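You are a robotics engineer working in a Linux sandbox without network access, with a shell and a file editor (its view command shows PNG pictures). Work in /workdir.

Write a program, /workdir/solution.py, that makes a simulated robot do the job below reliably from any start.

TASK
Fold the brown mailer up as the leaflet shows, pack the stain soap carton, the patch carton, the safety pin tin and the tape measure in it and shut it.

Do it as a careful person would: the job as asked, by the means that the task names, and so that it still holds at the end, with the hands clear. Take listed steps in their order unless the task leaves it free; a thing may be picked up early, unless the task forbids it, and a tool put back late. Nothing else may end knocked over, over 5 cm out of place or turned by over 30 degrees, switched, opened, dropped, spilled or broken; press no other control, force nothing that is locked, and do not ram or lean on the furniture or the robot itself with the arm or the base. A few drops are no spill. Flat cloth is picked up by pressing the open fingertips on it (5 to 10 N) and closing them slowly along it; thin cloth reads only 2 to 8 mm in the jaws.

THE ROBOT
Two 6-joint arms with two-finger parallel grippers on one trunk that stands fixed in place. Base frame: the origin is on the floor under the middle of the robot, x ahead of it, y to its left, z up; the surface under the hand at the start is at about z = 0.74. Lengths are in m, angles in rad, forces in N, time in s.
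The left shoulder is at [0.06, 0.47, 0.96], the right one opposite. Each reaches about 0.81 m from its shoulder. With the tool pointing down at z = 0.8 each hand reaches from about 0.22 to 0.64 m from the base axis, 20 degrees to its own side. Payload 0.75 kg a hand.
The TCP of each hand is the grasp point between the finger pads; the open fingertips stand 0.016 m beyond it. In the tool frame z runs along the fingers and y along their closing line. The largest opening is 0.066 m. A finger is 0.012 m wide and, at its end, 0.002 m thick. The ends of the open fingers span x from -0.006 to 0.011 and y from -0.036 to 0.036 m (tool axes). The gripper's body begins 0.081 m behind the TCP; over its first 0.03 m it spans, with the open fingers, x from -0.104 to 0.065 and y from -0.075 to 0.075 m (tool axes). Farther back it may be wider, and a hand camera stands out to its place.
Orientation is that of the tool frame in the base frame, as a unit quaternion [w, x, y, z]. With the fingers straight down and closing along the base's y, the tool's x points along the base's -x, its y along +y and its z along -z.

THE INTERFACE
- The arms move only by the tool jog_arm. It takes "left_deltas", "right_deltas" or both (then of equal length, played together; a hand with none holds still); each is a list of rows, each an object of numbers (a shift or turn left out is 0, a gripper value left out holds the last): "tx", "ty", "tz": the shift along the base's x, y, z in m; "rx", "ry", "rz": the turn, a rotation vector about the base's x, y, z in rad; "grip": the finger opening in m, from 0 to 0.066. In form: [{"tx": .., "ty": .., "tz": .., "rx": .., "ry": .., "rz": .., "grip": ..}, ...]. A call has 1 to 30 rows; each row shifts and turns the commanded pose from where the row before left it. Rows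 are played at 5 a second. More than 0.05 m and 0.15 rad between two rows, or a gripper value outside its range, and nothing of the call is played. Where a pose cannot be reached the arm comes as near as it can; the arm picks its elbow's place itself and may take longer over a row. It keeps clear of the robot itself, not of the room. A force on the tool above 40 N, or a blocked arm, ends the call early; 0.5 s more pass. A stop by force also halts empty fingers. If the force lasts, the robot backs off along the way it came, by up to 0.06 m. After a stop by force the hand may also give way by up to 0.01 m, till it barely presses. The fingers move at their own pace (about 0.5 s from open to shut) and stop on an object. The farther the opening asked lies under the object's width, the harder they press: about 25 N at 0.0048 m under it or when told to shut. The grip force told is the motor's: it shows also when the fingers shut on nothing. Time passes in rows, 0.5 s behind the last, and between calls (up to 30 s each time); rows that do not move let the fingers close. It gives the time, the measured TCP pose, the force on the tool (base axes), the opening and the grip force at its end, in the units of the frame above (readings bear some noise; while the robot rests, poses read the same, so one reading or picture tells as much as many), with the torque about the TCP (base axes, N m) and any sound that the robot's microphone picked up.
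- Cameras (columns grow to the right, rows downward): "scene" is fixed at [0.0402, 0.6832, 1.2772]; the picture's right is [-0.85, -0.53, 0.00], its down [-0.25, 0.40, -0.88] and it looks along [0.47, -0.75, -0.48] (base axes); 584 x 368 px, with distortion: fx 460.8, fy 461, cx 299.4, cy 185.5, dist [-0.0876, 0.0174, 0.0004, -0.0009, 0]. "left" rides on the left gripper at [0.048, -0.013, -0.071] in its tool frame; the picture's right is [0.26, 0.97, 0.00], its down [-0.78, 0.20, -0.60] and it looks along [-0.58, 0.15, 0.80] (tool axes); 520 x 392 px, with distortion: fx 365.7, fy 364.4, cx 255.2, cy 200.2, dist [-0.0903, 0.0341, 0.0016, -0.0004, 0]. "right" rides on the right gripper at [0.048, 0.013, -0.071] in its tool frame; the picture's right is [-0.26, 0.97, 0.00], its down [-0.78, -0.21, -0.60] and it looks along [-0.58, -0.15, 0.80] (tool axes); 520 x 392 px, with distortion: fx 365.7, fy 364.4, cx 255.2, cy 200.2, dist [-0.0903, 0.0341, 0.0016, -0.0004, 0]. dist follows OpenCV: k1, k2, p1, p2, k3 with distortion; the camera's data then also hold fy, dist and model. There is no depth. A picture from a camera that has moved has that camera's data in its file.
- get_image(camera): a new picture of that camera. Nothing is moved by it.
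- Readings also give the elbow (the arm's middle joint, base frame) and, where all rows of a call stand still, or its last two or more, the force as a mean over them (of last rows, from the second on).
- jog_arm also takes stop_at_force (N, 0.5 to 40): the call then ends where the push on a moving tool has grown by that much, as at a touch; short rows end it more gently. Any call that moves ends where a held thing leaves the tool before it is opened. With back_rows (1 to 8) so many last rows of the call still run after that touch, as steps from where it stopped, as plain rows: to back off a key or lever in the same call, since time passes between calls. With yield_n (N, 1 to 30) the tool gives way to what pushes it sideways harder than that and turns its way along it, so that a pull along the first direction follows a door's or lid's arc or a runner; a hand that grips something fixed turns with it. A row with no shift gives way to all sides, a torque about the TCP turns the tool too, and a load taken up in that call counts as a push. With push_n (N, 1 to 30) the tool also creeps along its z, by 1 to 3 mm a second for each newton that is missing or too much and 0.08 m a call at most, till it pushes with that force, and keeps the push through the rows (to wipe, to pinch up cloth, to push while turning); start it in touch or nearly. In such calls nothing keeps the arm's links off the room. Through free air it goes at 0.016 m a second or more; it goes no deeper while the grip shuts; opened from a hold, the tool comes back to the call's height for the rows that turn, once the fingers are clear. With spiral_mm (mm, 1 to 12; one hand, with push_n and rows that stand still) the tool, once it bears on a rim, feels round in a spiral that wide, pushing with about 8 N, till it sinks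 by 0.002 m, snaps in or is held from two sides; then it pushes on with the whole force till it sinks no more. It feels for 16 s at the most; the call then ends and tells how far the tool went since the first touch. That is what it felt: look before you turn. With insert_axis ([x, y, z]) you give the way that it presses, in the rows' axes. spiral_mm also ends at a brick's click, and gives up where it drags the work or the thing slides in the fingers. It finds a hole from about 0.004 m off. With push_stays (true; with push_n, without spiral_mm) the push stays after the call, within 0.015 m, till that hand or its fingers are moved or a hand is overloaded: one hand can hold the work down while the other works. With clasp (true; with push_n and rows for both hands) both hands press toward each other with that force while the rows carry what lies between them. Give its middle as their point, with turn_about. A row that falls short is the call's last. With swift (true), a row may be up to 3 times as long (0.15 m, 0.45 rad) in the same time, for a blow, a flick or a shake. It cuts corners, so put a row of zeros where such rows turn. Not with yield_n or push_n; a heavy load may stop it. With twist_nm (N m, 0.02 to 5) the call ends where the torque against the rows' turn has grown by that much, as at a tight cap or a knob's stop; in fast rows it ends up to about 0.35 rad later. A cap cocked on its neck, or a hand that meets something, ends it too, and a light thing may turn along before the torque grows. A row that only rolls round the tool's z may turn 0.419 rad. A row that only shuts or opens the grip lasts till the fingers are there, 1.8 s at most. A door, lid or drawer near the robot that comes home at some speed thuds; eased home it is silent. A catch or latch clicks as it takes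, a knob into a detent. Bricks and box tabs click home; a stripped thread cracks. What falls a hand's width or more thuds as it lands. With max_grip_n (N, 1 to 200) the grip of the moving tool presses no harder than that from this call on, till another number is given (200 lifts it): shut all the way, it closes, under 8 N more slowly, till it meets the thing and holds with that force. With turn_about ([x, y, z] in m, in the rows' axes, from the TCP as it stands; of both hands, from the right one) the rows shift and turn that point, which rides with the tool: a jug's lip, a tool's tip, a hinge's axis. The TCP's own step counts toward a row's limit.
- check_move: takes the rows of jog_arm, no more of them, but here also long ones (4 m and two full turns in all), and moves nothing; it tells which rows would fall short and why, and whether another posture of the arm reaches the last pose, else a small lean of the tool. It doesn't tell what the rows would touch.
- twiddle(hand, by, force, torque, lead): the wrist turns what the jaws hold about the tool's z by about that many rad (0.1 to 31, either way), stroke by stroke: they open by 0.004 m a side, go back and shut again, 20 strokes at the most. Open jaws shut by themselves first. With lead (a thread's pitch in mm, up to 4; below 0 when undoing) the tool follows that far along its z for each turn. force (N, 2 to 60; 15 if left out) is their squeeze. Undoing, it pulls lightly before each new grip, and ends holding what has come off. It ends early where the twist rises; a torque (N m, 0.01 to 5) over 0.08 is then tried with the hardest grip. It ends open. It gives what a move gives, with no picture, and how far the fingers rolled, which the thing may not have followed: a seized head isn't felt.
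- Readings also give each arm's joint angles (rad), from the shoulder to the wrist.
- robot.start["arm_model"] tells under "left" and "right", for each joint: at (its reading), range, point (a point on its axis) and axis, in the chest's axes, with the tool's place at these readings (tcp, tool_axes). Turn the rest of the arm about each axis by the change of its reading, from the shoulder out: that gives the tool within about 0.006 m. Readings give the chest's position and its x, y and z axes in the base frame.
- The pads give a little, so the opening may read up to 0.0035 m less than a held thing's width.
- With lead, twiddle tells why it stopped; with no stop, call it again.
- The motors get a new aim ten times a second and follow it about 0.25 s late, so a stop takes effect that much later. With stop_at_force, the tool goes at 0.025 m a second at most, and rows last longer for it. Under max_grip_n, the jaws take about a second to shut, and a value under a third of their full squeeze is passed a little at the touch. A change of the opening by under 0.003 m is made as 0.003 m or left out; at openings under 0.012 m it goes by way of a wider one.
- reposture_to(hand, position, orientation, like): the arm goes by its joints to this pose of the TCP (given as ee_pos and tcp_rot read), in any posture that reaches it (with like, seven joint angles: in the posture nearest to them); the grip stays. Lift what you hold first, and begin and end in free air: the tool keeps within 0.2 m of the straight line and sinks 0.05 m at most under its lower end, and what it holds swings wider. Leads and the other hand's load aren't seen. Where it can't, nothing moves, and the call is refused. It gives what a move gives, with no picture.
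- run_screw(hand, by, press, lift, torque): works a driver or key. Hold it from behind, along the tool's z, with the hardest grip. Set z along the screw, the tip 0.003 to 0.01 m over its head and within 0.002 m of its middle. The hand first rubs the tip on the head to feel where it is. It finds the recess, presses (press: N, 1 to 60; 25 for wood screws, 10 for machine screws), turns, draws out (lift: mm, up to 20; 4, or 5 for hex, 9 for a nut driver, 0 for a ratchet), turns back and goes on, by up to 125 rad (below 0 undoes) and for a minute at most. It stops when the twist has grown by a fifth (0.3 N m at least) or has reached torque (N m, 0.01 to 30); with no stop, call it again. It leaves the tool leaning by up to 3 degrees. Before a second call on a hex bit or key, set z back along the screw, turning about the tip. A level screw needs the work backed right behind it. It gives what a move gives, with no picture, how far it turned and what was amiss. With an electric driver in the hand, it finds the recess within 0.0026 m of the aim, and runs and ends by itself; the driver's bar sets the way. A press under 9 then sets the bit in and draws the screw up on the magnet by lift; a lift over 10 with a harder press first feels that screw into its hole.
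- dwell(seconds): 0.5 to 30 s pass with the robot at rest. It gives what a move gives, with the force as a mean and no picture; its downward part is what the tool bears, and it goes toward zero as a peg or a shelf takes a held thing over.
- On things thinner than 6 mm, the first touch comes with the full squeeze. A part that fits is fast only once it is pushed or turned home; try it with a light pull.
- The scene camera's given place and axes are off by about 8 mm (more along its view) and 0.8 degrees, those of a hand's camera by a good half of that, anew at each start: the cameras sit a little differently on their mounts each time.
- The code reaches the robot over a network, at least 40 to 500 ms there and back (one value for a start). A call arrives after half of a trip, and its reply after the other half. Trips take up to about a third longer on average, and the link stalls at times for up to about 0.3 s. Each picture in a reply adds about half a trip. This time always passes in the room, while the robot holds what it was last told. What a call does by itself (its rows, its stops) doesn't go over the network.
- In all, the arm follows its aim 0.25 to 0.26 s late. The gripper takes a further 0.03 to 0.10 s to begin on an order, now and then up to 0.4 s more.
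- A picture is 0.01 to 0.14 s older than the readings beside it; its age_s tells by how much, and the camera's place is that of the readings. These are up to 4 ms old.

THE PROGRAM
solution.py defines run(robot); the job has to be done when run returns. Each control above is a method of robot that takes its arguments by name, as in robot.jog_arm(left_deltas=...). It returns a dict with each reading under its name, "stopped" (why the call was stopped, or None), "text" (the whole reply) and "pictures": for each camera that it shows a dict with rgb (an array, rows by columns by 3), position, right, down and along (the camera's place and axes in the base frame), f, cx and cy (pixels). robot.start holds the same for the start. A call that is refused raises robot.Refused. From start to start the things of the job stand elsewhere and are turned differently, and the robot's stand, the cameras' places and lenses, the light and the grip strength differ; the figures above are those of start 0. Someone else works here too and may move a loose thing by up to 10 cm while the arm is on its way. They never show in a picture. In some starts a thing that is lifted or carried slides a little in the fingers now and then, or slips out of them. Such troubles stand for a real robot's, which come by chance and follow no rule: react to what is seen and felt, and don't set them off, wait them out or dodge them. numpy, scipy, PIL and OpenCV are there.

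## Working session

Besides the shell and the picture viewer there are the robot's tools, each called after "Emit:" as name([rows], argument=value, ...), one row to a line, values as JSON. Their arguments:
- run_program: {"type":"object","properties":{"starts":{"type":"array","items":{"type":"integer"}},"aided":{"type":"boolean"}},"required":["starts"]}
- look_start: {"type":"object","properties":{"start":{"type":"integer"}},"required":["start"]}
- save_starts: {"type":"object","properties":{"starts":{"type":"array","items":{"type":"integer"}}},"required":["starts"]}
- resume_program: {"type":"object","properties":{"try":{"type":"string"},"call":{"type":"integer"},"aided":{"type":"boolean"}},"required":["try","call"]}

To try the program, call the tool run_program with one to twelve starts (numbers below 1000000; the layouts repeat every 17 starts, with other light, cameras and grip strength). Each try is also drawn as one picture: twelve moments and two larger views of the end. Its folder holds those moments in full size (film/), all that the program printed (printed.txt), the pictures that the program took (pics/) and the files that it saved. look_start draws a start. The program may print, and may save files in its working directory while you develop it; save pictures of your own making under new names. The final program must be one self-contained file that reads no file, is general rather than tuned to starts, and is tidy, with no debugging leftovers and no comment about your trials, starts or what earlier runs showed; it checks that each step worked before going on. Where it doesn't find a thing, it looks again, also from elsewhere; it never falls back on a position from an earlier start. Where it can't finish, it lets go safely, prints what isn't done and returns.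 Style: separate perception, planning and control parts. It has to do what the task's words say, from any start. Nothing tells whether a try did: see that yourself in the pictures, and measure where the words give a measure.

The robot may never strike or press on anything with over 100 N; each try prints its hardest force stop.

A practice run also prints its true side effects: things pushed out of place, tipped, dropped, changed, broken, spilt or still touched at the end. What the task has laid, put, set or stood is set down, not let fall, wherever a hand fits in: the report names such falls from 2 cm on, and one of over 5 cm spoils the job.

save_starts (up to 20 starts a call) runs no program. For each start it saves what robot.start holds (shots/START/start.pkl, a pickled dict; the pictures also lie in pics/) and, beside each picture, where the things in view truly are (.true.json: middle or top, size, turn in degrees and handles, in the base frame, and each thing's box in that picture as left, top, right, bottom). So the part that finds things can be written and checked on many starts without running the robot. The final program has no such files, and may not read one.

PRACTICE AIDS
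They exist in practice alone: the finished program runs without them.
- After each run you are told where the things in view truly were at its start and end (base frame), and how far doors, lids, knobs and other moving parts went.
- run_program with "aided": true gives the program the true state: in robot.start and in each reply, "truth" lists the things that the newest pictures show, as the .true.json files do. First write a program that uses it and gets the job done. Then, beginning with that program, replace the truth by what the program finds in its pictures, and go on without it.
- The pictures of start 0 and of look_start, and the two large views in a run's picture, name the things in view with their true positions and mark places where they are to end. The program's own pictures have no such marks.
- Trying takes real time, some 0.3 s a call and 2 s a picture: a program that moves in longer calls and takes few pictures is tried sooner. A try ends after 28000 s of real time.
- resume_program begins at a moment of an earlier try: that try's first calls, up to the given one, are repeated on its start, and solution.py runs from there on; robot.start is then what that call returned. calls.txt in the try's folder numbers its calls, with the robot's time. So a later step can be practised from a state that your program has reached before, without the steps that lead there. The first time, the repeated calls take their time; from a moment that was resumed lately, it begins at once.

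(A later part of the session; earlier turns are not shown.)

```bash
cd /workdir && cat src/c_control.py src/d_skills.py
```

```text
from b_perception import *


# =====================================================================================================
# Control: soft, sagging joints are steered by a model of their give and friction.
# =====================================================================================================

STILL = {"tx": 0.0}
HAND_CORNERS = np.vstack(hand_parts(66))


def off_beam(points):
    """How far points keep from the beam that the arms stand on."""
    return np.maximum(points[:, 0] - BEAM_FRONT, points[:, 2] - BEAM_TOP).min()


class Trouble(Exception):
    """A step could not be done."""


class Aim:
    """A pose for a hand: a point of its fingers (in tool axes) at a place, with the force that it is to exert."""

    def __init__(self, place, axes, tip=(0, 0, 0), grip=None, push=(0, 0, 0), pace=None, twist=None, by_joints=False, leaning=False):
        self.place, self.axes, self.tip = place - axes @ tip, axes, np.asarray(tip, float)
        self.grip, self.push = grip, np.asarray(push, float)
        self.pace, self.twist, self.by_joints, self.leaning = pace, twist, by_joints, leaning

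    def drawn_back(self, distance, by_joints=True):
        """The same aim, further back along the fingers."""
        return Aim(self.place - distance * self.axes[:, 2], self.axes, grip=self.grip, by_joints=by_joints)


class Grip:
    """The hand stands still until its fingers have reached an opening or met something."""

    def __init__(self, opening):
        self.opening = opening


class Arm:
    SAG = np.array([0.0027, 0.0027, 0.0033, 0.0135, 0.0072, 0.0135])
    GIVE = np.array([0.009, 0.0042, 0.0048, 0.035, 0.013, 0.035])
    FRICTION = np.array([0.0051, 0.0012, 0.004, 0.0022, 0.002, 0.005])
    FRICTION_PER_LOAD = np.array([0, 0.0015, 0.0008, 0.0015, 0.0015, 0])

    def __init__(self, hand, reply):
        self.hand, self.chain = hand, Chain(hand)
        self.errors = np.zeros(18)
        self.read(reply)
        self.anchor()

    def read(self, reply):
        w, x, y, z = reply[self.hand + "_tcp_rot"]
        self.q = np.array(reply[self.hand + "_joint angles"])[[0, 1, 3, 4, 5, 6]]
        solved = self.chain.joints(1000 * np.array(reply[self.hand + "_ee_pos"]), Rotation.from_quat([x, y, z, w]).as_matrix())
        if solved is not None and np.abs(solved - self.q).max() < 0.01:
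            self.q = (self.q + solved) / 2
        self.force = np.array(reply.get(self.hand + "_mean force", reply[self.hand + "_wrist_force"]))
        self.moment = np.array(reply[self.hand + "_moment"])
        self.opening, self.squeeze = 1000 * reply[self.hand + "_opening"], reply[self.hand + "_grasp_force"]

    def anchor(self):
        """Starts afresh from the measured pose, as the robot does after a stop."""
        self.slip, self.goal, self.push, self.settled = np.zeros(6), self.q.copy(), np.zeros(3), 0
        self.command = self.chain.pose(self.servo(self.q))

    def load(self, q):
        """The joint torques (N m) from the arm's weight."""
        _, tool, axes, points = self.chain.links(q)
        shoulder, elbow, wrist = points[0], points[2], points[3]
        masses = ((0.79, shoulder + 0.69 * (elbow - shoulder), 2), (0.32, elbow + 0.35 * (wrist - elbow), 3),
                  (0.41, elbow + 0.84 * (wrist - elbow), 4), (0.12, wrist + 46 * tool[:, 2], 5),
                  (0.6, wrist + 110 * tool[:, 2] - 15 * tool[:, 0], 6))
        moments = np.zeros((6, 3))
        for mass, centre, joints in masses:
            moments[:joints, :2] += 9.81 * mass * (centre - points[:joints])[:, 1::-1] * (-1, 1)
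        return (moments * axes).sum(1) / 1000

    def servo(self, q, push=np.zeros(3), tip=np.zeros(3)):
        """The joint angles to ask for, so that the arm stands at q and pushes with a point of its fingers."""
        place, tool, axes, points = self.chain.links(q)
        load, effort = self.load(q), (np.cross(place + tool @ tip - points, push) * axes).sum(1) / 1000
        friction = self.slip * (self.FRICTION + self.FRICTION_PER_LOAD * np.abs(load - effort))
        return q - self.SAG * load + self.GIVE * effort + friction

    def pose(self, q=None, errors=None):
        """The true pose of the TCP. errors: joint offsets, shift and turn of the arm's foot, and the joints' flex."""
        q, errors = self.q if q is None else q, self.errors if errors is None else errors
        place, axes = self.chain.pose(q + errors[:6] + errors[12:18] * self.load(q))
        foot = turn(errors[9:12])
        return self.chain.shoulder + errors[6:9] + foot @ (place - self.chain.shoulder), foot @ axes

    def where(self, tip):
        place, axes = self.pose()
        return place + axes @ tip

    def readings_for(self, place, axes):
        foot = turn(self.errors[9:12])
        q = self.chain.joints(self.chain.shoulder + (place - self.errors[6:9] - self.chain.shoulder) @ foot, foot.T @ axes)
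        if q is None:
            raise Trouble(f"the {self.hand} hand cannot reach {np.round(place)}")
        q = q - self.errors[:6]
        return q - self.errors[12:18] * self.load(q)

    def stretch(self, aim):
        """How far the wrist is from the shoulder at an aim."""
        return np.linalg.norm(aim.place - Chain.HAND * aim.axes[:, 2] - self.chain.shoulder)

    def reaches(self, aim):
        return self.stretch(aim) < 590 and self.chain.joints(aim.place, aim.axes) is not None

    def arched(self, first, last):
        """The way by joints as a function of its share, with the shoulder lifted in the middle just so far
        that the hand neither sags nor brushes the beam."""
        def corners(q):
            place, axes = self.chain.pose(q)
            return place + HAND_CORNERS @ axes.T

        def way(share):
            return first + share * (last - first) - (0, lift * np.sin(np.pi * share), 0, 0, 0, 0)
        ends = np.vstack([corners(first), corners(last)])
        for lift in np.arange(0, 0.31, 0.05):
            points = np.vstack([corners(way(share)) for share in np.arange(0.15, 0.9, 0.1)])
            if points[:, 2].min() > ends[:, 2].min() - 5 and off_beam(points) > min(35, off_beam(ends)):
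                break
        return way

    def steps(self, aim, pace, twist):
        """How many rows it takes to reach an aim, at pace mm and twist rad a row at most."""
        if isinstance(aim, Grip):
            return 1
        place, axes = self.pose(self.goal)
        joints = np.abs(self.readings_for(aim.place, aim.axes) - self.goal).max() if aim.by_joints else 0
        count = max(np.linalg.norm(aim.place - place) / (aim.pace or pace), np.linalg.norm(aim.push - self.push) / 6,
                    max(np.linalg.norm(turn_of(aim.axes @ axes.T)), joints) / (aim.twist or twist), 1)
        return int(np.ceil(count - 0.02))

    def rows(self, aim, count):
        """The rows of jog_arm that lead to an aim."""
        if isinstance(aim, Grip):
            return self.rows_to(*self.command, aim.opening) + [STILL] * (count - 1)
        first, last, push, rows = self.goal, self.readings_for(aim.place, aim.axes), self.push, []
        place, axes = self.pose(first)
        shift, swing = aim.place - place, turn_of(aim.axes @ axes.T)
        way = self.arched(first, last) if aim.by_joints else lambda share: self.readings_for(place + share * shift, turn(share * swing) @ axes)
        for share in np.arange(1, count + 1) / count:
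            q = way(share)
            if not aim.leaning:
                self.slip = np.clip(self.slip + (q - self.goal) / 0.002, -1, 1)
            self.goal, self.push = q, push + share * (aim.push - push)
            rows += self.rows_to(*self.chain.pose(self.servo(q, self.push, aim.tip)), aim.grip)
        return rows

    def rows_to(self, place, axes, grip):
        step = np.r_[(place - self.command[0]) / 1000, turn_of(axes @ self.command[1].T)]
        count = int(max(np.linalg.norm(step[:3]) / 0.0495, np.linalg.norm(step[3:]) / 0.149)) + 1
        row = dict(zip(("tx", "ty", "tz", "rx", "ry", "rz"), (step / count).round(8).tolist()))
        if grip is not None:
            row["grip"] = float(grip) / 1000
        self.command = place, axes
        return [row] * count

    def settle(self):
        """In free air the readings tell where the robot's commanded pose really is, and the next move starts from them."""
        self.goal, self.settled = self.q.copy(), self.settled + 1
        gain = max(1 / self.settled, 0.15)
        (place, axes), (seen_place, seen_axes) = self.command, self.chain.pose(self.servo(self.q))
        self.command = place + gain * (seen_place - place), axes @ turn(gain * turn_of(axes.T @ seen_axes))


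class Hands:
    def __init__(self, robot):
        self.robot = robot
        self.arms = {hand: Arm(hand, robot.start) for hand in HANDS}

    def __getitem__(self, hand):
        return self.arms[hand]

    def move(self, aims, pace=45, twist=0.14, wait=0.0, free=(), together=False, **options):
        """Leads each hand in aims through its list, in step with the other if together. free names the hands
        that end in free air. Gives the text of the replies."""
        rows = {hand: [] for hand in aims}
        for stage in range(max(map(len, aims.values()))):
            counts = {hand: self.arms[hand].steps(way[stage], pace, twist) for hand, way in aims.items() if stage < len(way)}
            for hand, count in counts.items():
                rows[hand] += self.arms[hand].rows(aims[hand][stage], max(counts.values()) if together else count)
        length = max(map(len, rows.values())) + max(round(5 * wait), bool(free))
        rows = {hand: some + [STILL] * (length - len(some)) for hand, some in rows.items()}
        heard = ""
        for first in range(0, length, 30):
            reply = self.robot.jog_arm(**{hand + "_deltas": some[first:first + 30] for hand, some in rows.items()}, **options)
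            heard += reply["text"]
            for arm in self.arms.values():
                arm.read(reply)
            if reply["stopped"]:
                for arm in self.arms.values():
                    arm.anchor()
                raise Trouble(reply["stopped"])
        for hand in free:
            self.arms[hand].settle()
        return heard
from c_control import *


# =====================================================================================================
# Planning, first part: skills that are told in the mailer's frame.
# =====================================================================================================

OPEN = 66.0

# Camera place (x, y, height), the spot on the blank that it looks at (u, v), and the heading of the picture's down.
CALIBRATION_VIEWS = {
    "left": [(340, 70, 240, 20, 60, 0), (310, 180, 170, 20, 0, -90), (280, 350, 300, 40, -60, -105), (330, 100, 230, 100, 60, -135),
             (240, 100, 290, 80, -20, -150), (430, 140, 220, 40, 60, -120), (510, 80, 210, 180, -120, -120),
             (290, 310, 190, 140, 40, 60), (270, 40, 210, 20, -100, 0), (510, 230, 320, 160, 100, 90), (460, 30, 230, 40, 100, 105)],
    "right": [(390, -210, 260, 180, -80, -15), (330, -360, 210, 120, -100, 105), (260, -340, 260, 140, 0, 120),
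              (260, -370, 230, 100, 0, 75), (270, -550, 190, 120, 20, -60), (280, -310, 270, 20, 80, -90),
              (510, -210, 320, 180, 80, -90), (500, -240, 240, 40, 80, -105), (470, -540, 180, 60, 100, -180),
              (270, -550, 280, 0, -40, -150), (280, -490, 350, 140, 40, -165)],
}


class Skills:
    def __init__(self, robot):
        self.hands = Hands(robot)
        self.eyes = Eyes(robot, self.hands.arms)
        self.mailer, self.doubts, self.holds = Mailer(310, -170, 0), np.ones(3 + len(CREASES)), {}

    def move(self, aims, **options):
        return self.hands.move(aims, **options)

    # ----- looking

    @staticmethod
    def viewpoint(hand, place, target, down=None):
        """The aim that puts a hand's camera at a place, looking at a target."""
        offset, slant = camera_mount(hand)
        axes = tool_axes(target - place, heading(bearing(target - place) if down is None else down)) @ slant.T
        return Aim(place - axes @ offset, axes, grip=OPEN, by_joints=True)

    def park(self, hand, away=400):
        return self.viewpoint(hand, self.mailer.origin + (-40, SIDE[hand] * away, 300), self.mailer.at(20, SIDE[hand] * 40, 20))

    def calibrate(self):
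        """Finds the flat blank, and learns from many pictures of it where the arms and cameras really are."""
        for attempt in range(3):
            views = [self.eyes.view(camera, (10, 1 if camera == "scene" else 3)) for camera in CAMERAS]
            self.mailer = search_table(views, Mailer(310, -170, 0), 175 + 70 * attempt, 45)
            sightings = {hand: [] for hand in HANDS}
            for pair in zip(*CALIBRATION_VIEWS.values()):
                aims = {hand: self.viewpoint(hand, np.array([x, y, TABLE + z]), self.mailer.at(u, v), down)
                        for hand, (x, y, z, u, v, down) in zip(HANDS, pair)}
                aims = {hand: [aim] for hand, aim in aims.items() if self.hands[hand].reaches(aim)}
                if aims:
                    self.move(aims, free=aims)
                for hand in aims:
                    sightings[hand].append(self.eyes.sighting(hand, self.mailer))
            self.move({hand: [self.park(hand)] for hand in HANDS}, free=HANDS)
            blank = self.eyes.calibrate(sightings, self.mailer)
            if blank:
                self.mailer = blank
                return
        raise Trouble("the flat mailer was not found")

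    def expect(self, folds, doubt=8):
        self.mailer = self.mailer.but(folds)
        for name in folds:
            self.doubts[3 + CREASES.index(name)] = doubt

    def look(self, drift=3):
        """Brings the mailer's state up to date. It may have drifted by some mm, or somebody may have moved it."""
        views = [self.eyes.view(camera, (2.5, 0.8) if camera in self.holds else (1.5, 0.2) if camera == "scene" else (0.7, 0.2)) for camera in CAMERAS]
        doubts = np.hypot(self.doubts, np.r_[drift, drift, drift / 2, np.full(len(CREASES), 1.0)])
        self.mailer, self.doubts, agreed = track_mailer(views, self.mailer, doubts)
        return agreed

    def approach(self, hand, way):
        """Goes a way that ends short of the mailer, and again if a look from there shows the mailer elsewhere."""
        for _ in range(3):
            aims = way()
            self.move({hand: aims}, free=[hand])
            self.look()
            if np.linalg.norm(way()[-1].place - aims[-1].place) < 12:
                return

    # ----- poses

    def tool(self, lean, toward, closing=None):
        """Tool axes that point down, leaning toward a heading in the mailer's frame."""
        yaw = self.mailer.yaw
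        closing = toward + 90 if closing is None else closing
        return tool_axes(sin(lean) * heading(yaw + toward) - cos(lean) * UP, heading(yaw + closing))

    def in_reach(self, hand, aims):
        """The first of the aims at which the arm is not stretched out, or else the last."""
        for aim in aims:
            if self.hands[hand].stretch(aim) < 582 and self.hands[hand].reaches(aim):
                break
        return aim

    def rise(self, hand, height, grip=None):
        """The aim straight above the hand, with its fingertips at a height over the table."""
        place, axes = self.hands[hand].pose(self.hands[hand].goal)
        place = place + axes @ fingertip()
        return Aim(np.r_[place[:2], max(place[2], TABLE + height)], axes, fingertip(), grip)

    def over(self, hand, u, v, w):
        return Aim(self.mailer.at(u, v, w), self.tool(0, 0), fingertip(), by_joints=True)

    # ----- holding the mailer down

    def hold_way(self, hand, u, v, toward, lean=0, opening=50, over=60, closing=None, w=CARD):
        """The way to a spot just over the place where two fingertips are to hold the mailer down."""
        place = self.mailer.at(u, v, w)
        axes = self.in_reach(hand, (Aim(place, self.tool(more, toward, closing), fingertip()) for more in range(lean + 1, 60, 2))).axes
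        self.holds[hand] = place, axes
        return [Aim(place - over / -axes[2, 2] * axes[:, 2], axes, fingertip(), opening, by_joints=True),
                Aim(place + 14 * UP, axes, fingertip(), pace=30)]

    def pressing(self, hand, force=15, push=np.zeros(3), pace=8):
        place, axes = self.holds[hand]
        return Aim(place, axes, fingertip(), push=push - force * UP, pace=pace)

    def press_way(self, hand, force=18):
        return [self.pressing(hand, 0), self.pressing(hand, force)]

    def unhold_way(self, hand, height=60):
        place, axes = self.holds.pop(hand)
        return [Aim(place + 10 * UP, axes, fingertip(), pace=10), Aim(place - height / -axes[2, 2] * axes[:, 2], axes, fingertip())]

    def drag(self, u, v, x, y, yaw):
        """The right fingertips press on the mailer and slide it towards a new place."""
        self.move({"right": self.hold_way("right", u, v, 45, opening=OPEN, closing=90) + self.press_way("right", 8)})
        (place, axes), start = self.holds["right"], self.mailer
        self.mailer = Mailer(x, y, yaw, start.folds)
        self.holds["right"] = self.mailer.at(u, v, CARD), self.mailer.axes @ start.axes.T @ axes
        self.move({"right": [self.pressing("right", 8, 4 * unit(self.holds["right"][0] - place), 15), self.pressing("right", 8)]})
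        self.move({"right": self.unhold_way("right", 100)}, free=["right"])
        self.look(25)

    # ----- getting a flat flap off the table

    def pry_aim(self, panel, edge, side, span, finger, tilt, opening, grip=None, up=0, force=0, heel=None, **how):
        out = self.mailer.along(0, side)
        heel = self.mailer.on(panel, *edge, CARD) - span * out if heel is None else heel
        axes = turn(cross(out, UP) * tilt * DEG) @ tool_axes(-UP, finger * out)
        return Aim(heel + up * UP, axes, fingertip(opening, -finger), grip, -force * UP, **how)

    def pry(self, panel, edge, span):
        """Gets a flat side flap off the table. Its crease keeps it there afterwards."""
        dip, gap = 0.0, 3.0
        for _ in range(5):
            step, hover = self.pry_once(panel, edge, span, gap, dip)
            if self.mailer.folds[panel] > 11:
                return
            if step < CARD / 2:
                gap += 2.5
            else:
                dip += 0.5 if hover > 0.5 else -0.5
        raise Trouble(f"the {panel} did not come off the table")

    def pry_once(self, panel, edge, span, gap, dip, angle=45, force=14):
        """One right fingertip (the heel) presses at the flap's crease, the other (the toe) feels for the table and
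        squeezes the flap's edge, and the hand tilts. Gives the step down to the table and the toe's height over it."""
        arm, side, wide = self.hands["right"], np.sign(edge[1]), min(span + gap, OPEN)
        span, heel = wide - gap, None

        def aim(*where, **how):
            return self.pry_aim(panel, edge, side, span, side, *where, heel=heel, **how)

        self.expect({panel: 0}, 2)
        self.approach("right", lambda: [aim(1, wide, wide, 75, by_joints=True)])
        self.move({"right": [aim(1, wide, up=10, pace=30), aim(1, wide, pace=6), aim(1, wide, force=force)]}, max_grip_n=8)
        heel = arm.where(fingertip(wide, -side))
        self.move({"right": [Aim(heel + self.mailer.along(0, side * wide, -CARD), aim(-6, wide).axes, fingertip(wide, side),
                                 push=-force * UP, twist=0.06, leaning=True)]})
        table = arm.where(fingertip(wide, side))[2]
        step = heel[2] - table
        level = -dip - step / wide / DEG
        self.move({"right": [aim(level, wide, force=force, twist=0.04, leaning=True), aim(level, wide, force=force, leaning=True),
                             aim(level, span - 1, span - 16, force=force, leaning=True)]}, wait=0.8)
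        caught = arm.opening
        heel, hover = arm.where(fingertip(caught, -side)), arm.where(fingertip(caught, side))[2] - table
        self.move({"right": [aim(2, caught, force=force, twist=0.04, leaning=True), aim(angle, caught, force=force, twist=0.11)]}, wait=0.2)
        held = arm.opening > span - 12
        self.move({"right": [aim(0.6 * angle, caught, force=3), aim(0.6 * angle, OPEN, OPEN, 1), Grip(OPEN)]})
        self.move({"right": [aim(0.6 * angle, OPEN, up=8), aim(0.6 * angle, OPEN, up=60)]}, free=["right"], max_grip_n=200)
        self.expect({panel: 0.55 * (angle - 9.5) * held})
        self.look(5)
        return step, hover
```

```bash
cd /workdir && cat src/a_geometry.py && sed -n 240,256p src/e_steps.py
```

```text
"""Folds the brown mailer, packs the four goods into it and shuts it."""
import copy

import cv2
import numpy as np
from scipy.optimize import least_squares
from scipy.spatial.transform import Rotation

# =====================================================================================================
# Geometry: the arms and the mailer. Lengths are in mm, the mailer's angles in degrees.
# =====================================================================================================

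DEG = np.pi / 180
TABLE = 740.0
BEAM_FRONT, BEAM_TOP = 180.0, 833.0
UP = np.array([0.0, 0.0, 1.0])
HANDS = ("left", "right")
SIDE = {"left": 1, "right": -1}
OTHER = {"left": "right", "right": "left"}


def sin(degrees):
    return np.sin(degrees * DEG)


def cos(degrees):
    return np.cos(degrees * DEG)


def unit(vector):
    vector = np.asarray(vector, float)
    return vector / np.linalg.norm(vector)


def cross(a, b):
    return np.array([a[1] * b[2] - a[2] * b[1], a[2] * b[0] - a[0] * b[2], a[0] * b[1] - a[1] * b[0]])


def turn(vector):
    """The rotation matrix of a rotation vector (rad)."""
    return cv2.Rodrigues(np.asarray(vector, float))[0]


def turn_of(matrix):
    return Rotation.from_matrix(matrix).as_rotvec()


def heading(degrees):
    return np.array([cos(degrees), sin(degrees), 0.0])


def bearing(vector):
    return np.arctan2(vector[1], vector[0]) / DEG


def tool_axes(pointing, closing):
    z = unit(pointing)
    y = unit(closing - np.dot(closing, z) * z)
    return np.c_[cross(y, z), y, z]


def block(xs, ys, zs):
    return np.array([(x, y, z) for x in xs for y in ys for z in zs], float)


def fingertip(opening=0.0, finger=0):
    """The end of the finger on the tool's +y (1) or -y (-1) side, or the middle between them (0)."""
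    return np.array([3.2, finger * opening / 2, 16.0])


def hand_parts(opening):
    """The corners of a hand's convex parts in its tool frame: two fingers, rail, body and two cameras."""
    finger = np.vstack([block((-1.7, 8), (0, 2), (16,)), block((-26, 23), (5, 29), (-50,)), block((-17, 17), (4, 31), (-75,))])
    return [(finger + (0, opening / 2, 0)) * (1, side, 1) for side in (-1, 1)] + [
        block((-17, 17), (-75, 75), (-78, -100)), block((-35, 25), (-37, 37), (-81, -230)),
        block((-104, -35), (-22, 22), (-85, -135)), block((17, 62), (-22, 22), (-66, -86))]


class Chain:
    """Kinematics of one arm."""
    UPPER, FORE, HAND = np.array([59.55, 0.0, 300.0]), 300.0, 199.7
    RANGE = np.array([[-3.05, 3.05], [-1.81, 1.22], [0.04, 3.10], [-3.05, 3.05], [-1.83, 2.19], [-3.05, 3.05]])
    FLANGE = np.array([[0.0, 0, 1], [0, 1, 0], [-1, 0, 0]])

    def __init__(self, hand):
        self.sign = -SIDE[hand]
        self.shoulder = np.array([60.0, 470.0 * SIDE[hand], 960.0])

    def links(self, q):
        """The TCP, the tool's axes, and each joint's axis and a point on it."""
        s = self.sign
        waist = turn([0, 0, s * q[0]])
        elbow = self.shoulder + waist @ turn([0, q[1], 0]) @ self.UPPER
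        fore = waist @ turn([0, q[1] + q[2] - np.pi / 2, 0])
        wrist = elbow + self.FORE * fore[:, 0]
        rolled = fore @ turn([s * q[3], 0, 0])
        bent = rolled @ turn([0, q[4], 0])
        axes = np.array([s * UP, waist[:, 1], waist[:, 1], s * fore[:, 0], rolled[:, 1], s * bent[:, 0]])
        points = np.array([self.shoulder, self.shoulder, elbow, wrist, wrist, wrist])
        return wrist + self.HAND * bent[:, 0], bent @ turn([s * q[5], 0, 0]) @ self.FLANGE, axes, points

    def pose(self, q):
        return self.links(q)[:2]

    def joints(self, place, axes):
        """The joint angles for a pose, or None where it is out of reach."""
        wrist = place - self.HAND * axes[:, 2] - self.shoulder
        upper, offset = np.linalg.norm(self.UPPER), np.arctan2(self.UPPER[0], self.UPPER[2])
        bend = (wrist @ wrist - upper ** 2 - self.FORE ** 2) / (2 * upper * self.FORE)
        if abs(bend) > 1:
            return None
        bend, waist = np.arccos(bend), np.arctan2(wrist[1], wrist[0])
        lift = np.arctan2(np.hypot(*wrist[:2]), wrist[2])
        lift -= np.arctan2(self.FORE * np.sin(bend), upper + self.FORE * np.cos(bend))
        m = (turn([0, 0, waist]) @ turn([0, lift + bend - np.pi / 2, 0])).T @ axes @ self.FLANGE.T
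        q = np.array([self.sign * waist, lift - offset, bend + offset, self.sign * np.arctan2(m[1, 0], -m[2, 0]),
                      np.arccos(np.clip(m[0, 0], -1, 1)), self.sign * np.arctan2(m[0, 1], m[0, 2])])
        return q if np.all((q > self.RANGE[:, 0]) & (q < self.RANGE[:, 1])) else None


CARD = 3.0
WALL_U, WALL_HEIGHT = 66.5, 62.8
LID_U, TUCK_U = 129.3, 259.3
EAR_V, OUTER_V, TOP_V, INNER_V, WING_V = 100.0, 103.3, 166.3, 173.1, 92.0


def mailer_panels():
    """name: (parent, a point of the crease, the crease's axis, the outline), all in the flat blank's frame:
    u towards the lid, v to the left, w up. Parents come before their children."""
    def both(half):
        return half + [(u, -v) for u, v in half[::-1]]

    panels = {
        "base": (None, (0, 0), (0, 0), both([(-WALL_U, OUTER_V), (WALL_U, OUTER_V)])),
        "front": ("base", (-WALL_U, 0), (0, 1),
                  both([(-118.3, 0.1), (-121.5, 7.8), (-LID_U, 11), (-LID_U, EAR_V), (-WALL_U, EAR_V)])),
        "back": ("base", (WALL_U, 0), (0, -1), both([(WALL_U, EAR_V), (LID_U, EAR_V)])),
        "lid": ("back", (LID_U, 0), (0, -1), both([(LID_U, WING_V), (TUCK_U, WING_V)])),
        "tuck": ("lid", (TUCK_U, 0), (0, -1),
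                 both([(TUCK_U, 87.3), (294.8, 87.3), (304.9, 84.4), (312.6, 76.5), (315.3, 66.5)])),
    }
    ear = [(69, EAR_V), (69, 158), (71, 160.8), (111, 160.8), (124.4, 136.3), (127, EAR_V)]
    tabs = [(u, v) for a, b in ((-45, -24), (24, 45)) for u, v in ((a, 232.4), (a + 1, 234.2), (b - 1, 234.2), (b, 232.4))]
    flaps = {
        "front ear": ("front", EAR_V, [(-u, v) for u, v in ear[::-1]]),
        "back ear": ("back", EAR_V, ear),
        "outer": ("base", OUTER_V, [(-67, OUTER_V), (-67, TOP_V), (67, TOP_V), (67, OUTER_V)]),
        "top": ("{} outer", TOP_V, [(-63.3, TOP_V), (-63, INNER_V), (63, INNER_V), (63.3, TOP_V)]),
        "inner": ("{} top", INNER_V, [(-63, INNER_V), (-60.3, 232.4), *tabs, (60.3, 232.4), (63, INNER_V)]),
        "wing": ("lid", WING_V, [(131.7, WING_V), (133.1, 102.7), (141.2, 115.5), (150.9, 124.4), (161.2, 132.4),
                                 (186.6, 147), (235.3, 147), (253.7, WING_V)]),
    }
    for side, s in SIDE.items():
        for name, (parent, crease, outline) in flaps.items():
            panels[f"{side} {name}"] = (parent.format(side), (0, s * crease), (s, 0), [(u, s * v) for u, v in outline[::s]])
    return {name: (parent, np.array([*point, CARD / 2]), np.array([*axis, 0.0]), np.array(outline, float))
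            for name, (parent, point, axis, outline) in panels.items()}


PANELS = mailer_panels()
CREASES = list(PANELS)[1:]


class Mailer:
    """Where the mailer is on the table and how far each of its creases is folded."""

    def __init__(self, x, y, yaw, folds=None):
        self.origin, self.yaw = np.array([x, y, TABLE], float), float(yaw)
        self.folds = {name: 0.0 for name in CREASES} | (folds or {})

    @property
    def state(self):
        return np.r_[self.origin[:2], self.yaw, [self.folds[name] for name in CREASES]]

    @staticmethod
    def of(state):
        return Mailer(*state[:3], dict(zip(CREASES, state[3:])))

    def but(self, folds):
        return Mailer(*self.origin[:2], self.yaw, self.folds | folds)

    @property
    def axes(self):
        return turn(UP * self.yaw * DEG)

    def at(self, u, v, w=0.0):
        return self.origin + self.axes @ (u, v, w)

    def along(self, u, v, w=0.0):
        return self.axes @ (u, v, w)

    def local(self, place):
        return (place - self.origin) @ self.axes

    def frames(self):
        """For each panel, the turn and shift that take a point of the flat blank to where it is now."""
        frames = {"base": (self.axes, self.origin)}
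        for name in CREASES:
            parent, point, axis, _ = PANELS[name]
            axes, origin = frames[parent]
            folded = axes @ turn(axis * self.folds[name] * DEG)
            frames[name] = (folded, origin + axes @ point - folded @ point)
        return frames

    def on(self, panel, u, v, w=CARD / 2):
        axes, origin = self.frames()[panel]
        return origin + axes @ (u, v, w)


# Length, width and height of the goods.
GOODS = {"patch carton": (80, 46, 17), "stain soap carton": (72, 44, 19), "safety pin tin": (50, 50, 18), "tape measure": (50, 50, 17)}
BOARD = TABLE + 8


class Good:
    """One of the goods, lying flat: the middle of its underside and the heading of its length."""

    def __init__(self, name, place, yaw):
        self.name, self.place, self.yaw = name, np.asarray(place, float), yaw
        self.length, self.width, self.height = GOODS[name]
        self.is_carton = "carton" in name

    def placed(self, points):
        return self.place + (points * (self.length / 2, self.width / 2, self.height)) @ turn(UP * self.yaw * DEG).T

    def corners(self):
        return self.placed(block((-1, 1), (-1, 1), (0, 1)) if self.is_carton else DRUM)

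    def white_half(self):
        return self.placed(np.array([(-1, -1, 1), (1, -1, 1), (1, -0.08, 1), (-1, -0.08, 1)]))

    def with_paint_at(self, place):
        """The same good, shifted so that the middle of the paint on its top is at a place."""
        return Good(self.name, self.place + place - self.placed(np.array([0, 0.46 * self.is_carton, 1])), self.yaw)


DRUM = np.array([heading(angle) * (1 - 0.06 * level) + level * UP for angle in range(0, 360, 12) for level in (0, 1)])
        self.look()
        self.move({hand: [self.on_inner_wall(hand, *stage) for stage in top_strip] + [aim(17, 63, 58, 42, push=-10 * UP), aim(17, 60, 58, 42, push=-20 * UP)]},
                  pace=20, wait=1)
        self.move({hand: [self.on_inner_wall(hand, *stage) for stage in inner_wall] + [aim(30, 10, 0, 33, pace=6, push=-2 * UP)]}, pace=10, twist=0.1, wait=0.2)
        self.expect({f"{hand} outer": 89, f"{hand} top": 94, f"{hand} inner": 62}, 3)
        self.look()
        self.latch_side_wall(hand)

    def latch_side_wall(self, hand):
        """A low pinch draws the inner wall's foot over the floor to its slots. Lighter fingers that slide down pull the tabs in."""
        def pinch(w, force=0, **how):
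            return self.at_side(hand, 8.3, w, 0, 10, 0, push=-force * UP, **how)

        heard = self.move({hand: [self.at_side(hand, opening - 1.5, w, -2, opening) for opening, w in ((27, 11), (22, 12), (17, 13), (13, 14))]
                           + [pinch(14), Grip(0)]}, max_grip_n=200)
        self.expect({f"{hand} outer": 89.6, f"{hand} top": 72, f"{hand} inner": 108, "front": 89, "back": 89}, 1)
        self.look()
```

```bash
cd /workdir && cat dev/rig.py && cat dev/tr.py && cat dev/tipz.py && sed -n 1,40p dev/view.py && ls runs | tail -30
```

```text
import sys; sys.path[:0]=['/workdir/src','/workdir/dev']
from view import *
import copy,traceback,json,time
import d_skills,b_perception
TP=np.load('/workdir/dev/true_poses.npy')*[1e3,1e3,1/DEG]
BOARDS=[(415,190),(315,290),(365,240),(315,190),(365,140),(365,140),(365,140),(315,140),(415,190),(315,190),(365,90),(365,140),(315,190),(315,290),(365,140),(315,190),(365,140)]
OFFS={'stain soap carton':(-62,42),'patch carton':(60,-42),'safety pin tin':(-62,-42),'tape measure':(62,42)}
def layout_goods(n): return {k:(np.r_[np.add(BOARDS[n],o),748.],0.) for k,o in OFFS.items()}
def item_pts(name,place,yaw):
    l,w,h=GOODS[name]; return place+np.array([(a*l/2,b*w/2,h) for a in np.linspace(-1,1,9) for b in np.linspace(-1,1,7) if 'carton' in name or a*a+b*b<=1.05])@turn(UP*yaw*DEG).T
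class Dry:
    def __init__(s,n=0): s.n=n; s.start=pickle.load(open(f'/workdir/shots/{n}/start.pkl','rb')); s.time=0
    def jog_arm(s,**k):
        s.time+=0.9+0.2*max(len(v) for n,v in k.items() if 'deltas' in n); r={'text':'click','stopped':None,'time':s.time}
        for h,a in s.job.hands.arms.items():
            p,R=a.chain.pose(a.goal); q=a.goal; x,y,z,w=Rotation.from_matrix(R).as_quat(); g=[w_['grip'] for w_ in k.get(h+'_deltas',[]) if 'grip' in w_]
            r.update({h+'_ee_pos':p/1e3,h+'_tcp_rot':[w,x,y,z],h+'_joint angles':[q[0],q[1],0,*q[2:]],h+'_wrist_force':-a.push,h+'_opening':0.047 if k.get('max_grip_n')==7 else g[-1] if g else a.opening/1e3,h+'_grasp_force':0,h+'_moment':[0,0,0]})
        return r
    def get_image(s,camera): s.time+=0.3; return {'pictures':s.start['pictures']}
TRACE={h:[] for h in HANDS}
_rows_to=Arm.rows_to
def rows_to(a,place,axes,grip):
    r=_rows_to(a,place,axes,grip)
    if grip is not None: a.asked=grip
    TRACE[a.hand]+=[(*a.pose(a.goal),max(getattr(a,'asked',66),3))]*len(r); return r
def swept(m,job,k,n0):
    n=max(len(v) for q,v in k.items() if 'deltas' in q); worst={}; T={}
    for h in HANDS: T[h]=TRACE[h][:n]; del TRACE[h][:n]
    bx_,by_=BOARDS[n0]; foot=bx_+315
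    X={'goods':np.vstack([item_pts(g,v.place,v.yaw) for g,v in job.goods.items()]+[[(0,0,0)]]),'leaflet':np.array([(foot+0.45*z,y,740+z) for z in range(0,260,10) for y in range(-400,200,15)])}
    for i in range(n):
        poses={h:T[h][min(i,len(T[h])-1)] if T[h] else (*job.hands[h].pose(),job.hands[h].opening) for h in HANDS}
        for c,d in clearance(m,poses,4,X).items():
            if 'fing' in c and d>-3 and c.split('~')[1] not in('beam','hand','leaflet'): continue
            if c not in worst or d<worst[c][0]: worst[c]=(d,i)
    return ' '.join(f'{c}:{d:.0f}@{i}' for c,(d,i) in worst.items())
def pack_pic(p): return dict(p,rgb=cv2.imencode('.png',p['rgb'],[cv2.IMWRITE_PNG_COMPRESSION,1])[1])
def unpack_pic(p): return dict(p,rgb=cv2.imdecode(p['rgb'],1))
class Rig:
    """logging proxy for the robot"""
    def __init__(s,robot):
        s.robot=robot; s.start=pickle.load(open('/workdir/shots/0/start.pkl','rb'))|robot.start; s.start['pictures']=pickle.load(open('/workdir/shots/0/start.pkl','rb'))['pictures']|s.start.get('pictures',{}); s.Refused=getattr(robot,'Refused',Exception); s.log=[{}]; s.raw=s.true=None; s.marks={}; s.dry=isinstance(robot,Dry); s.shown=None; s.time=0; s.items={}; s.gauge=None; s.out=open('/dev/null' if s.dry else 'trace.txt','w'); s.seen=set(); s.job=None
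    def say(s,*a): print(*a,file=sys.stdout if s.dry else s.out,flush=True)
    def bind(s,job,run=None,mark=None):
        s.job=job
        if s.dry: s.robot.job=job
        if run:
            s.log=load(run); s.marks=s.log[0]['marks']; n,state,(s.raw,s.gauge,s.items)=s.marks[mark]; s.log=[{k:v for k,v in e.items() if k!='picture'} for e in s.log[:n+1]]
            for k,v in copy.deepcopy(state).items():
                if k=='arms':
                    for h,a in v.items(): job.hands[h].__dict__.update(a)
                elif k=='eyes': job.eyes.__dict__.update(v)
                else: setattr(job,k,v)
        s.take(s.start)
    def mine(s,p): return p if s.gauge is None else s.gauge[1].at(*s.gauge[0].local(p))
    def take(s,r):
        if 'truth' in r:
            s.raw=true_mailer(r['truth'],s.raw)
            if s.raw: s.seen|=s.raw.listed
            for t in r['truth']:
                if 'mailer' not in t['name']: s.items[t['name']]=t
        if s.raw: s.true=Mailer(*s.mine(s.raw.origin)[:2],s.raw.yaw+(s.gauge[1].yaw-s.gauge[0].yaw if s.gauge else 0),s.raw.folds); s.true.tilt=s.raw.tilt
    def goods(s): return {n:(s.mine(np.array(t['centre'])*1e3-UP*t['size'][2]*500),(t['yaw']+(s.gauge[1].yaw-s.gauge[0].yaw)+45)%90-45) for n,t in s.items.items() if n in GOODS and 'centre' in t}
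    def mark(s,name):
        j=s.job; state={k:v for k,v in j.__dict__.items() if k not in('hands','eyes','rig') and not callable(v)}; state['arms']={h:a.__dict__ for h,a in j.hands.arms.items()}
        state['eyes']={k:v for k,v in j.eyes.__dict__.items() if k not in('arms','robot','report') and not callable(v)}
        s.marks[name]=(len(s.log)-1,copy.deepcopy(state),(s.raw,s.gauge,dict(s.items))); s.say(f'== {name}: call {len(s.log)-1} t={s.time:.0f}',mstr(j.mailer))
    def where(s): return [f.name for f in traceback.extract_stack() if f.filename.split('/')[-1] in('d_skills.py','e_steps.py','solution.py') and f.name not in('move','look','approach','see_goods')][-1][:11]
    def jog_arm(s,**k):
        j=s.job; sweep=swept(j.mailer,j,k,s.robot.n) if s.dry else ''
        r=s.robot.jog_arm(**k); s.take(r); s.time=r["time"]; m=j.mailer; out=[]
        for a in j.hands.arms.values(): a.read(r)
        s.log.append(dict(mailer=copy.deepcopy(s.true or m),poses={h:(*a.pose(),a.opening) for h,a in j.hands.arms.items()},time=r['time'],text=r['text'],cmd={h:(a.command,a.goal.copy(),a.q.copy()) for h,a in j.hands.arms.items()}))
        full=max(len(v) for q,v in k.items() if 'deltas' in q)==30
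        for h,a in j.hands.arms.items():
            if h+'_deltas' in k or (h in j.holds and np.linalg.norm(a.pose()[0]-a.pose(a.goal)[0])>7):
                p,R=a.pose(); g=a.pose(a.goal)[0]; f=lambda v:','.join('%.0f'%x for x in v)
                out.append(f'{h[0].upper()} {f(m.local(p+R@fingertip()))}'+('' if s.dry else ('' if full else f' e{f((p-g)@m.axes)}')+f' F{f(a.force@m.axes)}')+f' o{a.opening:.0f}'+(f' g{a.squeeze:.0f}' if 1<a.squeeze<20 else ''))
        snd=[l for l in r['text'].split('\n') if 'heard' in l]
        if sweep or not s.dry: s.say(len(s.log)-1,s.where(),' | '.join(out),sweep,*snd,(r['stopped'] or '')[:110])
        return r
    def get_image(s,camera):
        r=s.robot.get_image(camera=camera); s.take(r); j=s.job
        s.log.append(dict({k:v for k,v in s.log[-1].items() if k in('poses','mailer','cmd')},picture=None if s.dry else pack_pic(r['pictures'][camera]),camera=camera,where=s.where(),arms={h:(a.q.copy(),a.opening) for h,a in j.hands.arms.items()},holds=list(j.holds),goods=s.goods() if s.gauge else None))
        if s.true: s.log[-1]['mailer']=copy.deepcopy(s.true)
        return r
    def save(s):
        s.log[0]={'marks':s.marks}; pickle.dump(s.log,open('/tmp/dry.pkl' if s.dry else 'log.pkl','wb'))
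def dstr(m,true,seen,lim=(1.5,0.8,2.5)):
    d=m.state-true.state; s=('d%.0f,%.0f,%.1f '%tuple(d[:3]) if np.abs(d[:2]).max()>lim[0] or abs(d[2])>lim[1] else '')
    return s+' '.join(f'd{short(k)}={x:.0f}' for k,x in zip(CREASES,d[3:]) if k in seen and abs(x)>lim[2])
def rigged(robot,Job,run=None,mark=None,until=None,crutch=False,script=None):
    rig=Rig(robot); job=Job(rig); rig.bind(job,run,mark); job.rig=rig; track=b_perception.track_mailer
    def tracked(views,prior,doubts):
        if rig.dry: return prior,doubts/2,(500,1.)
        m,d,ag=track(views,prior,doubts); seen,rig.seen=rig.seen,set(); e=rig.log[-1]; e.update(look=(prior,doubts,m,d,ag,seen)); note=''
        if rig.true:
            note=dstr(m,rig.true,seen)
            if crutch and dstr(m,rig.true,seen,(3,1.5,6)):
                note+=' CRUTCH'; m=Mailer(*rig.true.state[:3],m.folds|{k:rig.true.folds[k] for k in seen})
        rig.say(len(rig.log)-1,'  look',mstr(m,old=rig.shown),'[%d %.2f]'%ag,note); rig.shown=m
        return m,d,ag
    d_skills.track_mailer=tracked
    see=job.see_goods
    def see_goods(names,*a,**k):
        if rig.dry: return {n:job.goods.get(n) or Good(n,*layout_goods(robot.n)[n]) for n in names}
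        r=see(names,*a,**k); T=rig.goods() if rig.gauge else {}
        rig.say(len(rig.log)-1,'  goods',*[n[:3]+(':-' if n not in r else ':%.0f,%.0f,%.0f'%tuple(r[n].place)+(' d%.0f,%.0f,%.0f'%tuple(r[n].place-T[n][0]) if n in T and np.abs(r[n].place-T[n][0]).max()>3 else '')) for n in names]); return r
    job.see_goods=see_goods
    if rig.dry:
        once=job.pry_once; job.pry_once=lambda p,*a:(once(p,*a),job.expect({p:20}))[0]
        Arm.rows_to=rows_to; job.eyes.sighting=lambda *a:None; job.eyes.calibrate=lambda *a:Mailer(*TP[robot.n]); job.eyes.view=lambda *a:None; d_skills.search_table=lambda *a:Mailer(*TP[robot.n])
    try:
        stages=list(job.stages()); names=[f.__name__ for f in stages]
        if script: script(job,rig)
        else:
          for f in stages[names.index(mark)+1 if mark else 0:names.index(until)+1 if until else None]:
            f()
            if f.__name__=='calibrate' and rig.raw:
                t=TP[np.argmin(np.abs(TP-rig.raw.state[:3]).sum(1))]; t=t if np.abs(t-rig.raw.state[:3]).max()<2 else rig.raw.state[:3]
                rig.gauge=Mailer(*t),copy.deepcopy(job.mailer); rig.take({}); rig.say('gauge',job.mailer.state[:3]-t,'cost %.0f'%job.eyes.report.cost)
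            rig.mark(f.__name__)
        print('done')
    except Exception: print('call',len(rig.log)-1,rig.where() if False else '',traceback.format_exc()[-(1500 if rig.dry else 300):])
    finally: rig.save()
import sys; sys.path[:0]=['/workdir/src','/workdir/dev']
from rig import *
run,c=sys.argv[1].split(':'); L=load(run); c0,c1=map(int,c.split('-')); T={int(l.split()[0]):l.rstrip() for l in open(folder(run)+'/trace.txt') if l[0].isdigit()}; old=None
for i in range(c0,min(c1+1,len(L))):
    m=L[i].get('mailer'); s=mstr(m,old=old) if m else ''
    if s.strip(): old=m
    if i in T or s.strip(): print((T[i].split("[")[0][:12]+"["+T[i].split("[")[1] if " look" in T.get(i,"") else T.get(i,str(i)))[:130].strip(),'=>' if s.strip() else '',s)
import sys; sys.path[:0]=['/workdir/src','/workdir/dev']
from rig import *
import re
for a in sys.argv[1:]:
    run,c,h=a.split(':'); L=load(run); c0,c1=map(int,c.split('-')); h={'r':'right','l':'left'}[h]; print(run)
    for i in range(c0,c1+1):
        e=L[i]
        if 'text' not in e: continue
        m=e['mailer']; p,R,o=e['poses'][h]; t=e['text']
        print(i,'t%.1f'%e['time'],*[m.local(p+R@fingertip(o,f)) for f in(-1,1)],'o%.1f'%o,re.findall(h+r'_(?:grasp_force|moment): ?(.*)',t),mstr(m,old=L[i-1]['mailer']))
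import sys; sys.path[:0]=['/workdir/src','/workdir/dev']
from c_control import *
from scipy.spatial import ConvexHull
from scipy.optimize import least_squares
import pickle,glob,functools
np.set_printoptions(precision=1,suppress=True,linewidth=160)
NAMES={'front wall':'front','back wall':'back','lid':'lid','tuck flap':'tuck'}
for s_ in HANDS:
    for a_,b_ in(('front ear','front ear'),('back ear','back ear'),('outer wall','outer'),('wall top','top'),('inner wall','inner'),('lid wing','wing')): NAMES[f'{s_} {a_}']=f'{s_} {b_}'
def short(n): return n[0].upper() if ' ' not in n else ''.join(w[0] for w in n.split())
CEN={n:np.r_[(p[3].min(0)+p[3].max(0))/2,1.5] for n,p in PANELS.items()}
def true_mailer(truth,old=None):
    folds=dict(old.folds) if old else {}; piv={}; x0=None; tilt=0
    for t in truth:
        if t['name']=='brown mailer': x0=np.array([t['centre'][0]*1e3,t['centre'][1]*1e3,t['yaw']+90]); tilt=t['tilt']
        elif t['name'][13:] in NAMES: n=NAMES[t['name'][13:]]; folds[n]=t['now']; piv[n]=(np.array(t['pivot'])*1e3,np.array(t['axis']),np.array(t['centre'])*1e3)
    wt=1
    if x0 is None:
        if not old: return None
        x0=np.r_[old.origin[:2],old.yaw]; wt=0.02
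    miss=set()
    for n in piv:
        p=PANELS[n][0]
        while p!='base':
            if p not in piv: miss.add(p)
            p=PANELS[p][0]
    miss=sorted(miss); f0=np.array([folds.get(n,0) for n in miss])
    def make(x): return Mailer(*x[:3],folds|dict(zip(miss,x[3:])))
    def fun(x):
        F=make(x).frames(); r=list((x[:3]-x0)*wt)+list((x[3:]-f0)*0.04)
        for n,(p,a,c) in piv.items():
            R,o=F[n]; d=p-o-R@PANELS[n][1]; ax=R@PANELS[n][2]
            r+=list(d-ax*(d@ax))+list(np.cross(ax,a)*50)+list(0.7*(c-o-R@CEN[n]))
        return np.array(r)
    m=make(least_squares(fun,np.r_[x0,f0],max_nfev=10).x); m.tilt=tilt; m.listed=set(piv)|set(miss); return m
def mstr(m,keys=None,old=None):
    s=''
    if old is None or np.abs(m.origin-old.origin).max()>0.9 or abs(m.yaw-old.yaw)>0.4: s='@%.0f,%.0f,%.1f '%(*m.origin[:2],m.yaw)
    if getattr(m,'tilt',0): s+=f'tilt{m.tilt} '
    return s+' '.join(f'{short(k)}={v:.0f}' for k,v in m.folds.items() if abs(v-(old.folds[k] if old else 0))>0.9)
055_start0
056_start0
057_start0
058_start0
059_start0
060_start0
061_start1
061_start10
061_start4
062_start1
062_start10
062_start3
062_start4
063_start1
063_start10
063_start3
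063_start4
064_start3
065_start3
066_start1
066_start10
066_start12
066_start4
066_start7
066_start8
067_start7
068_start7
069_start7
070_start7
071_start7
```

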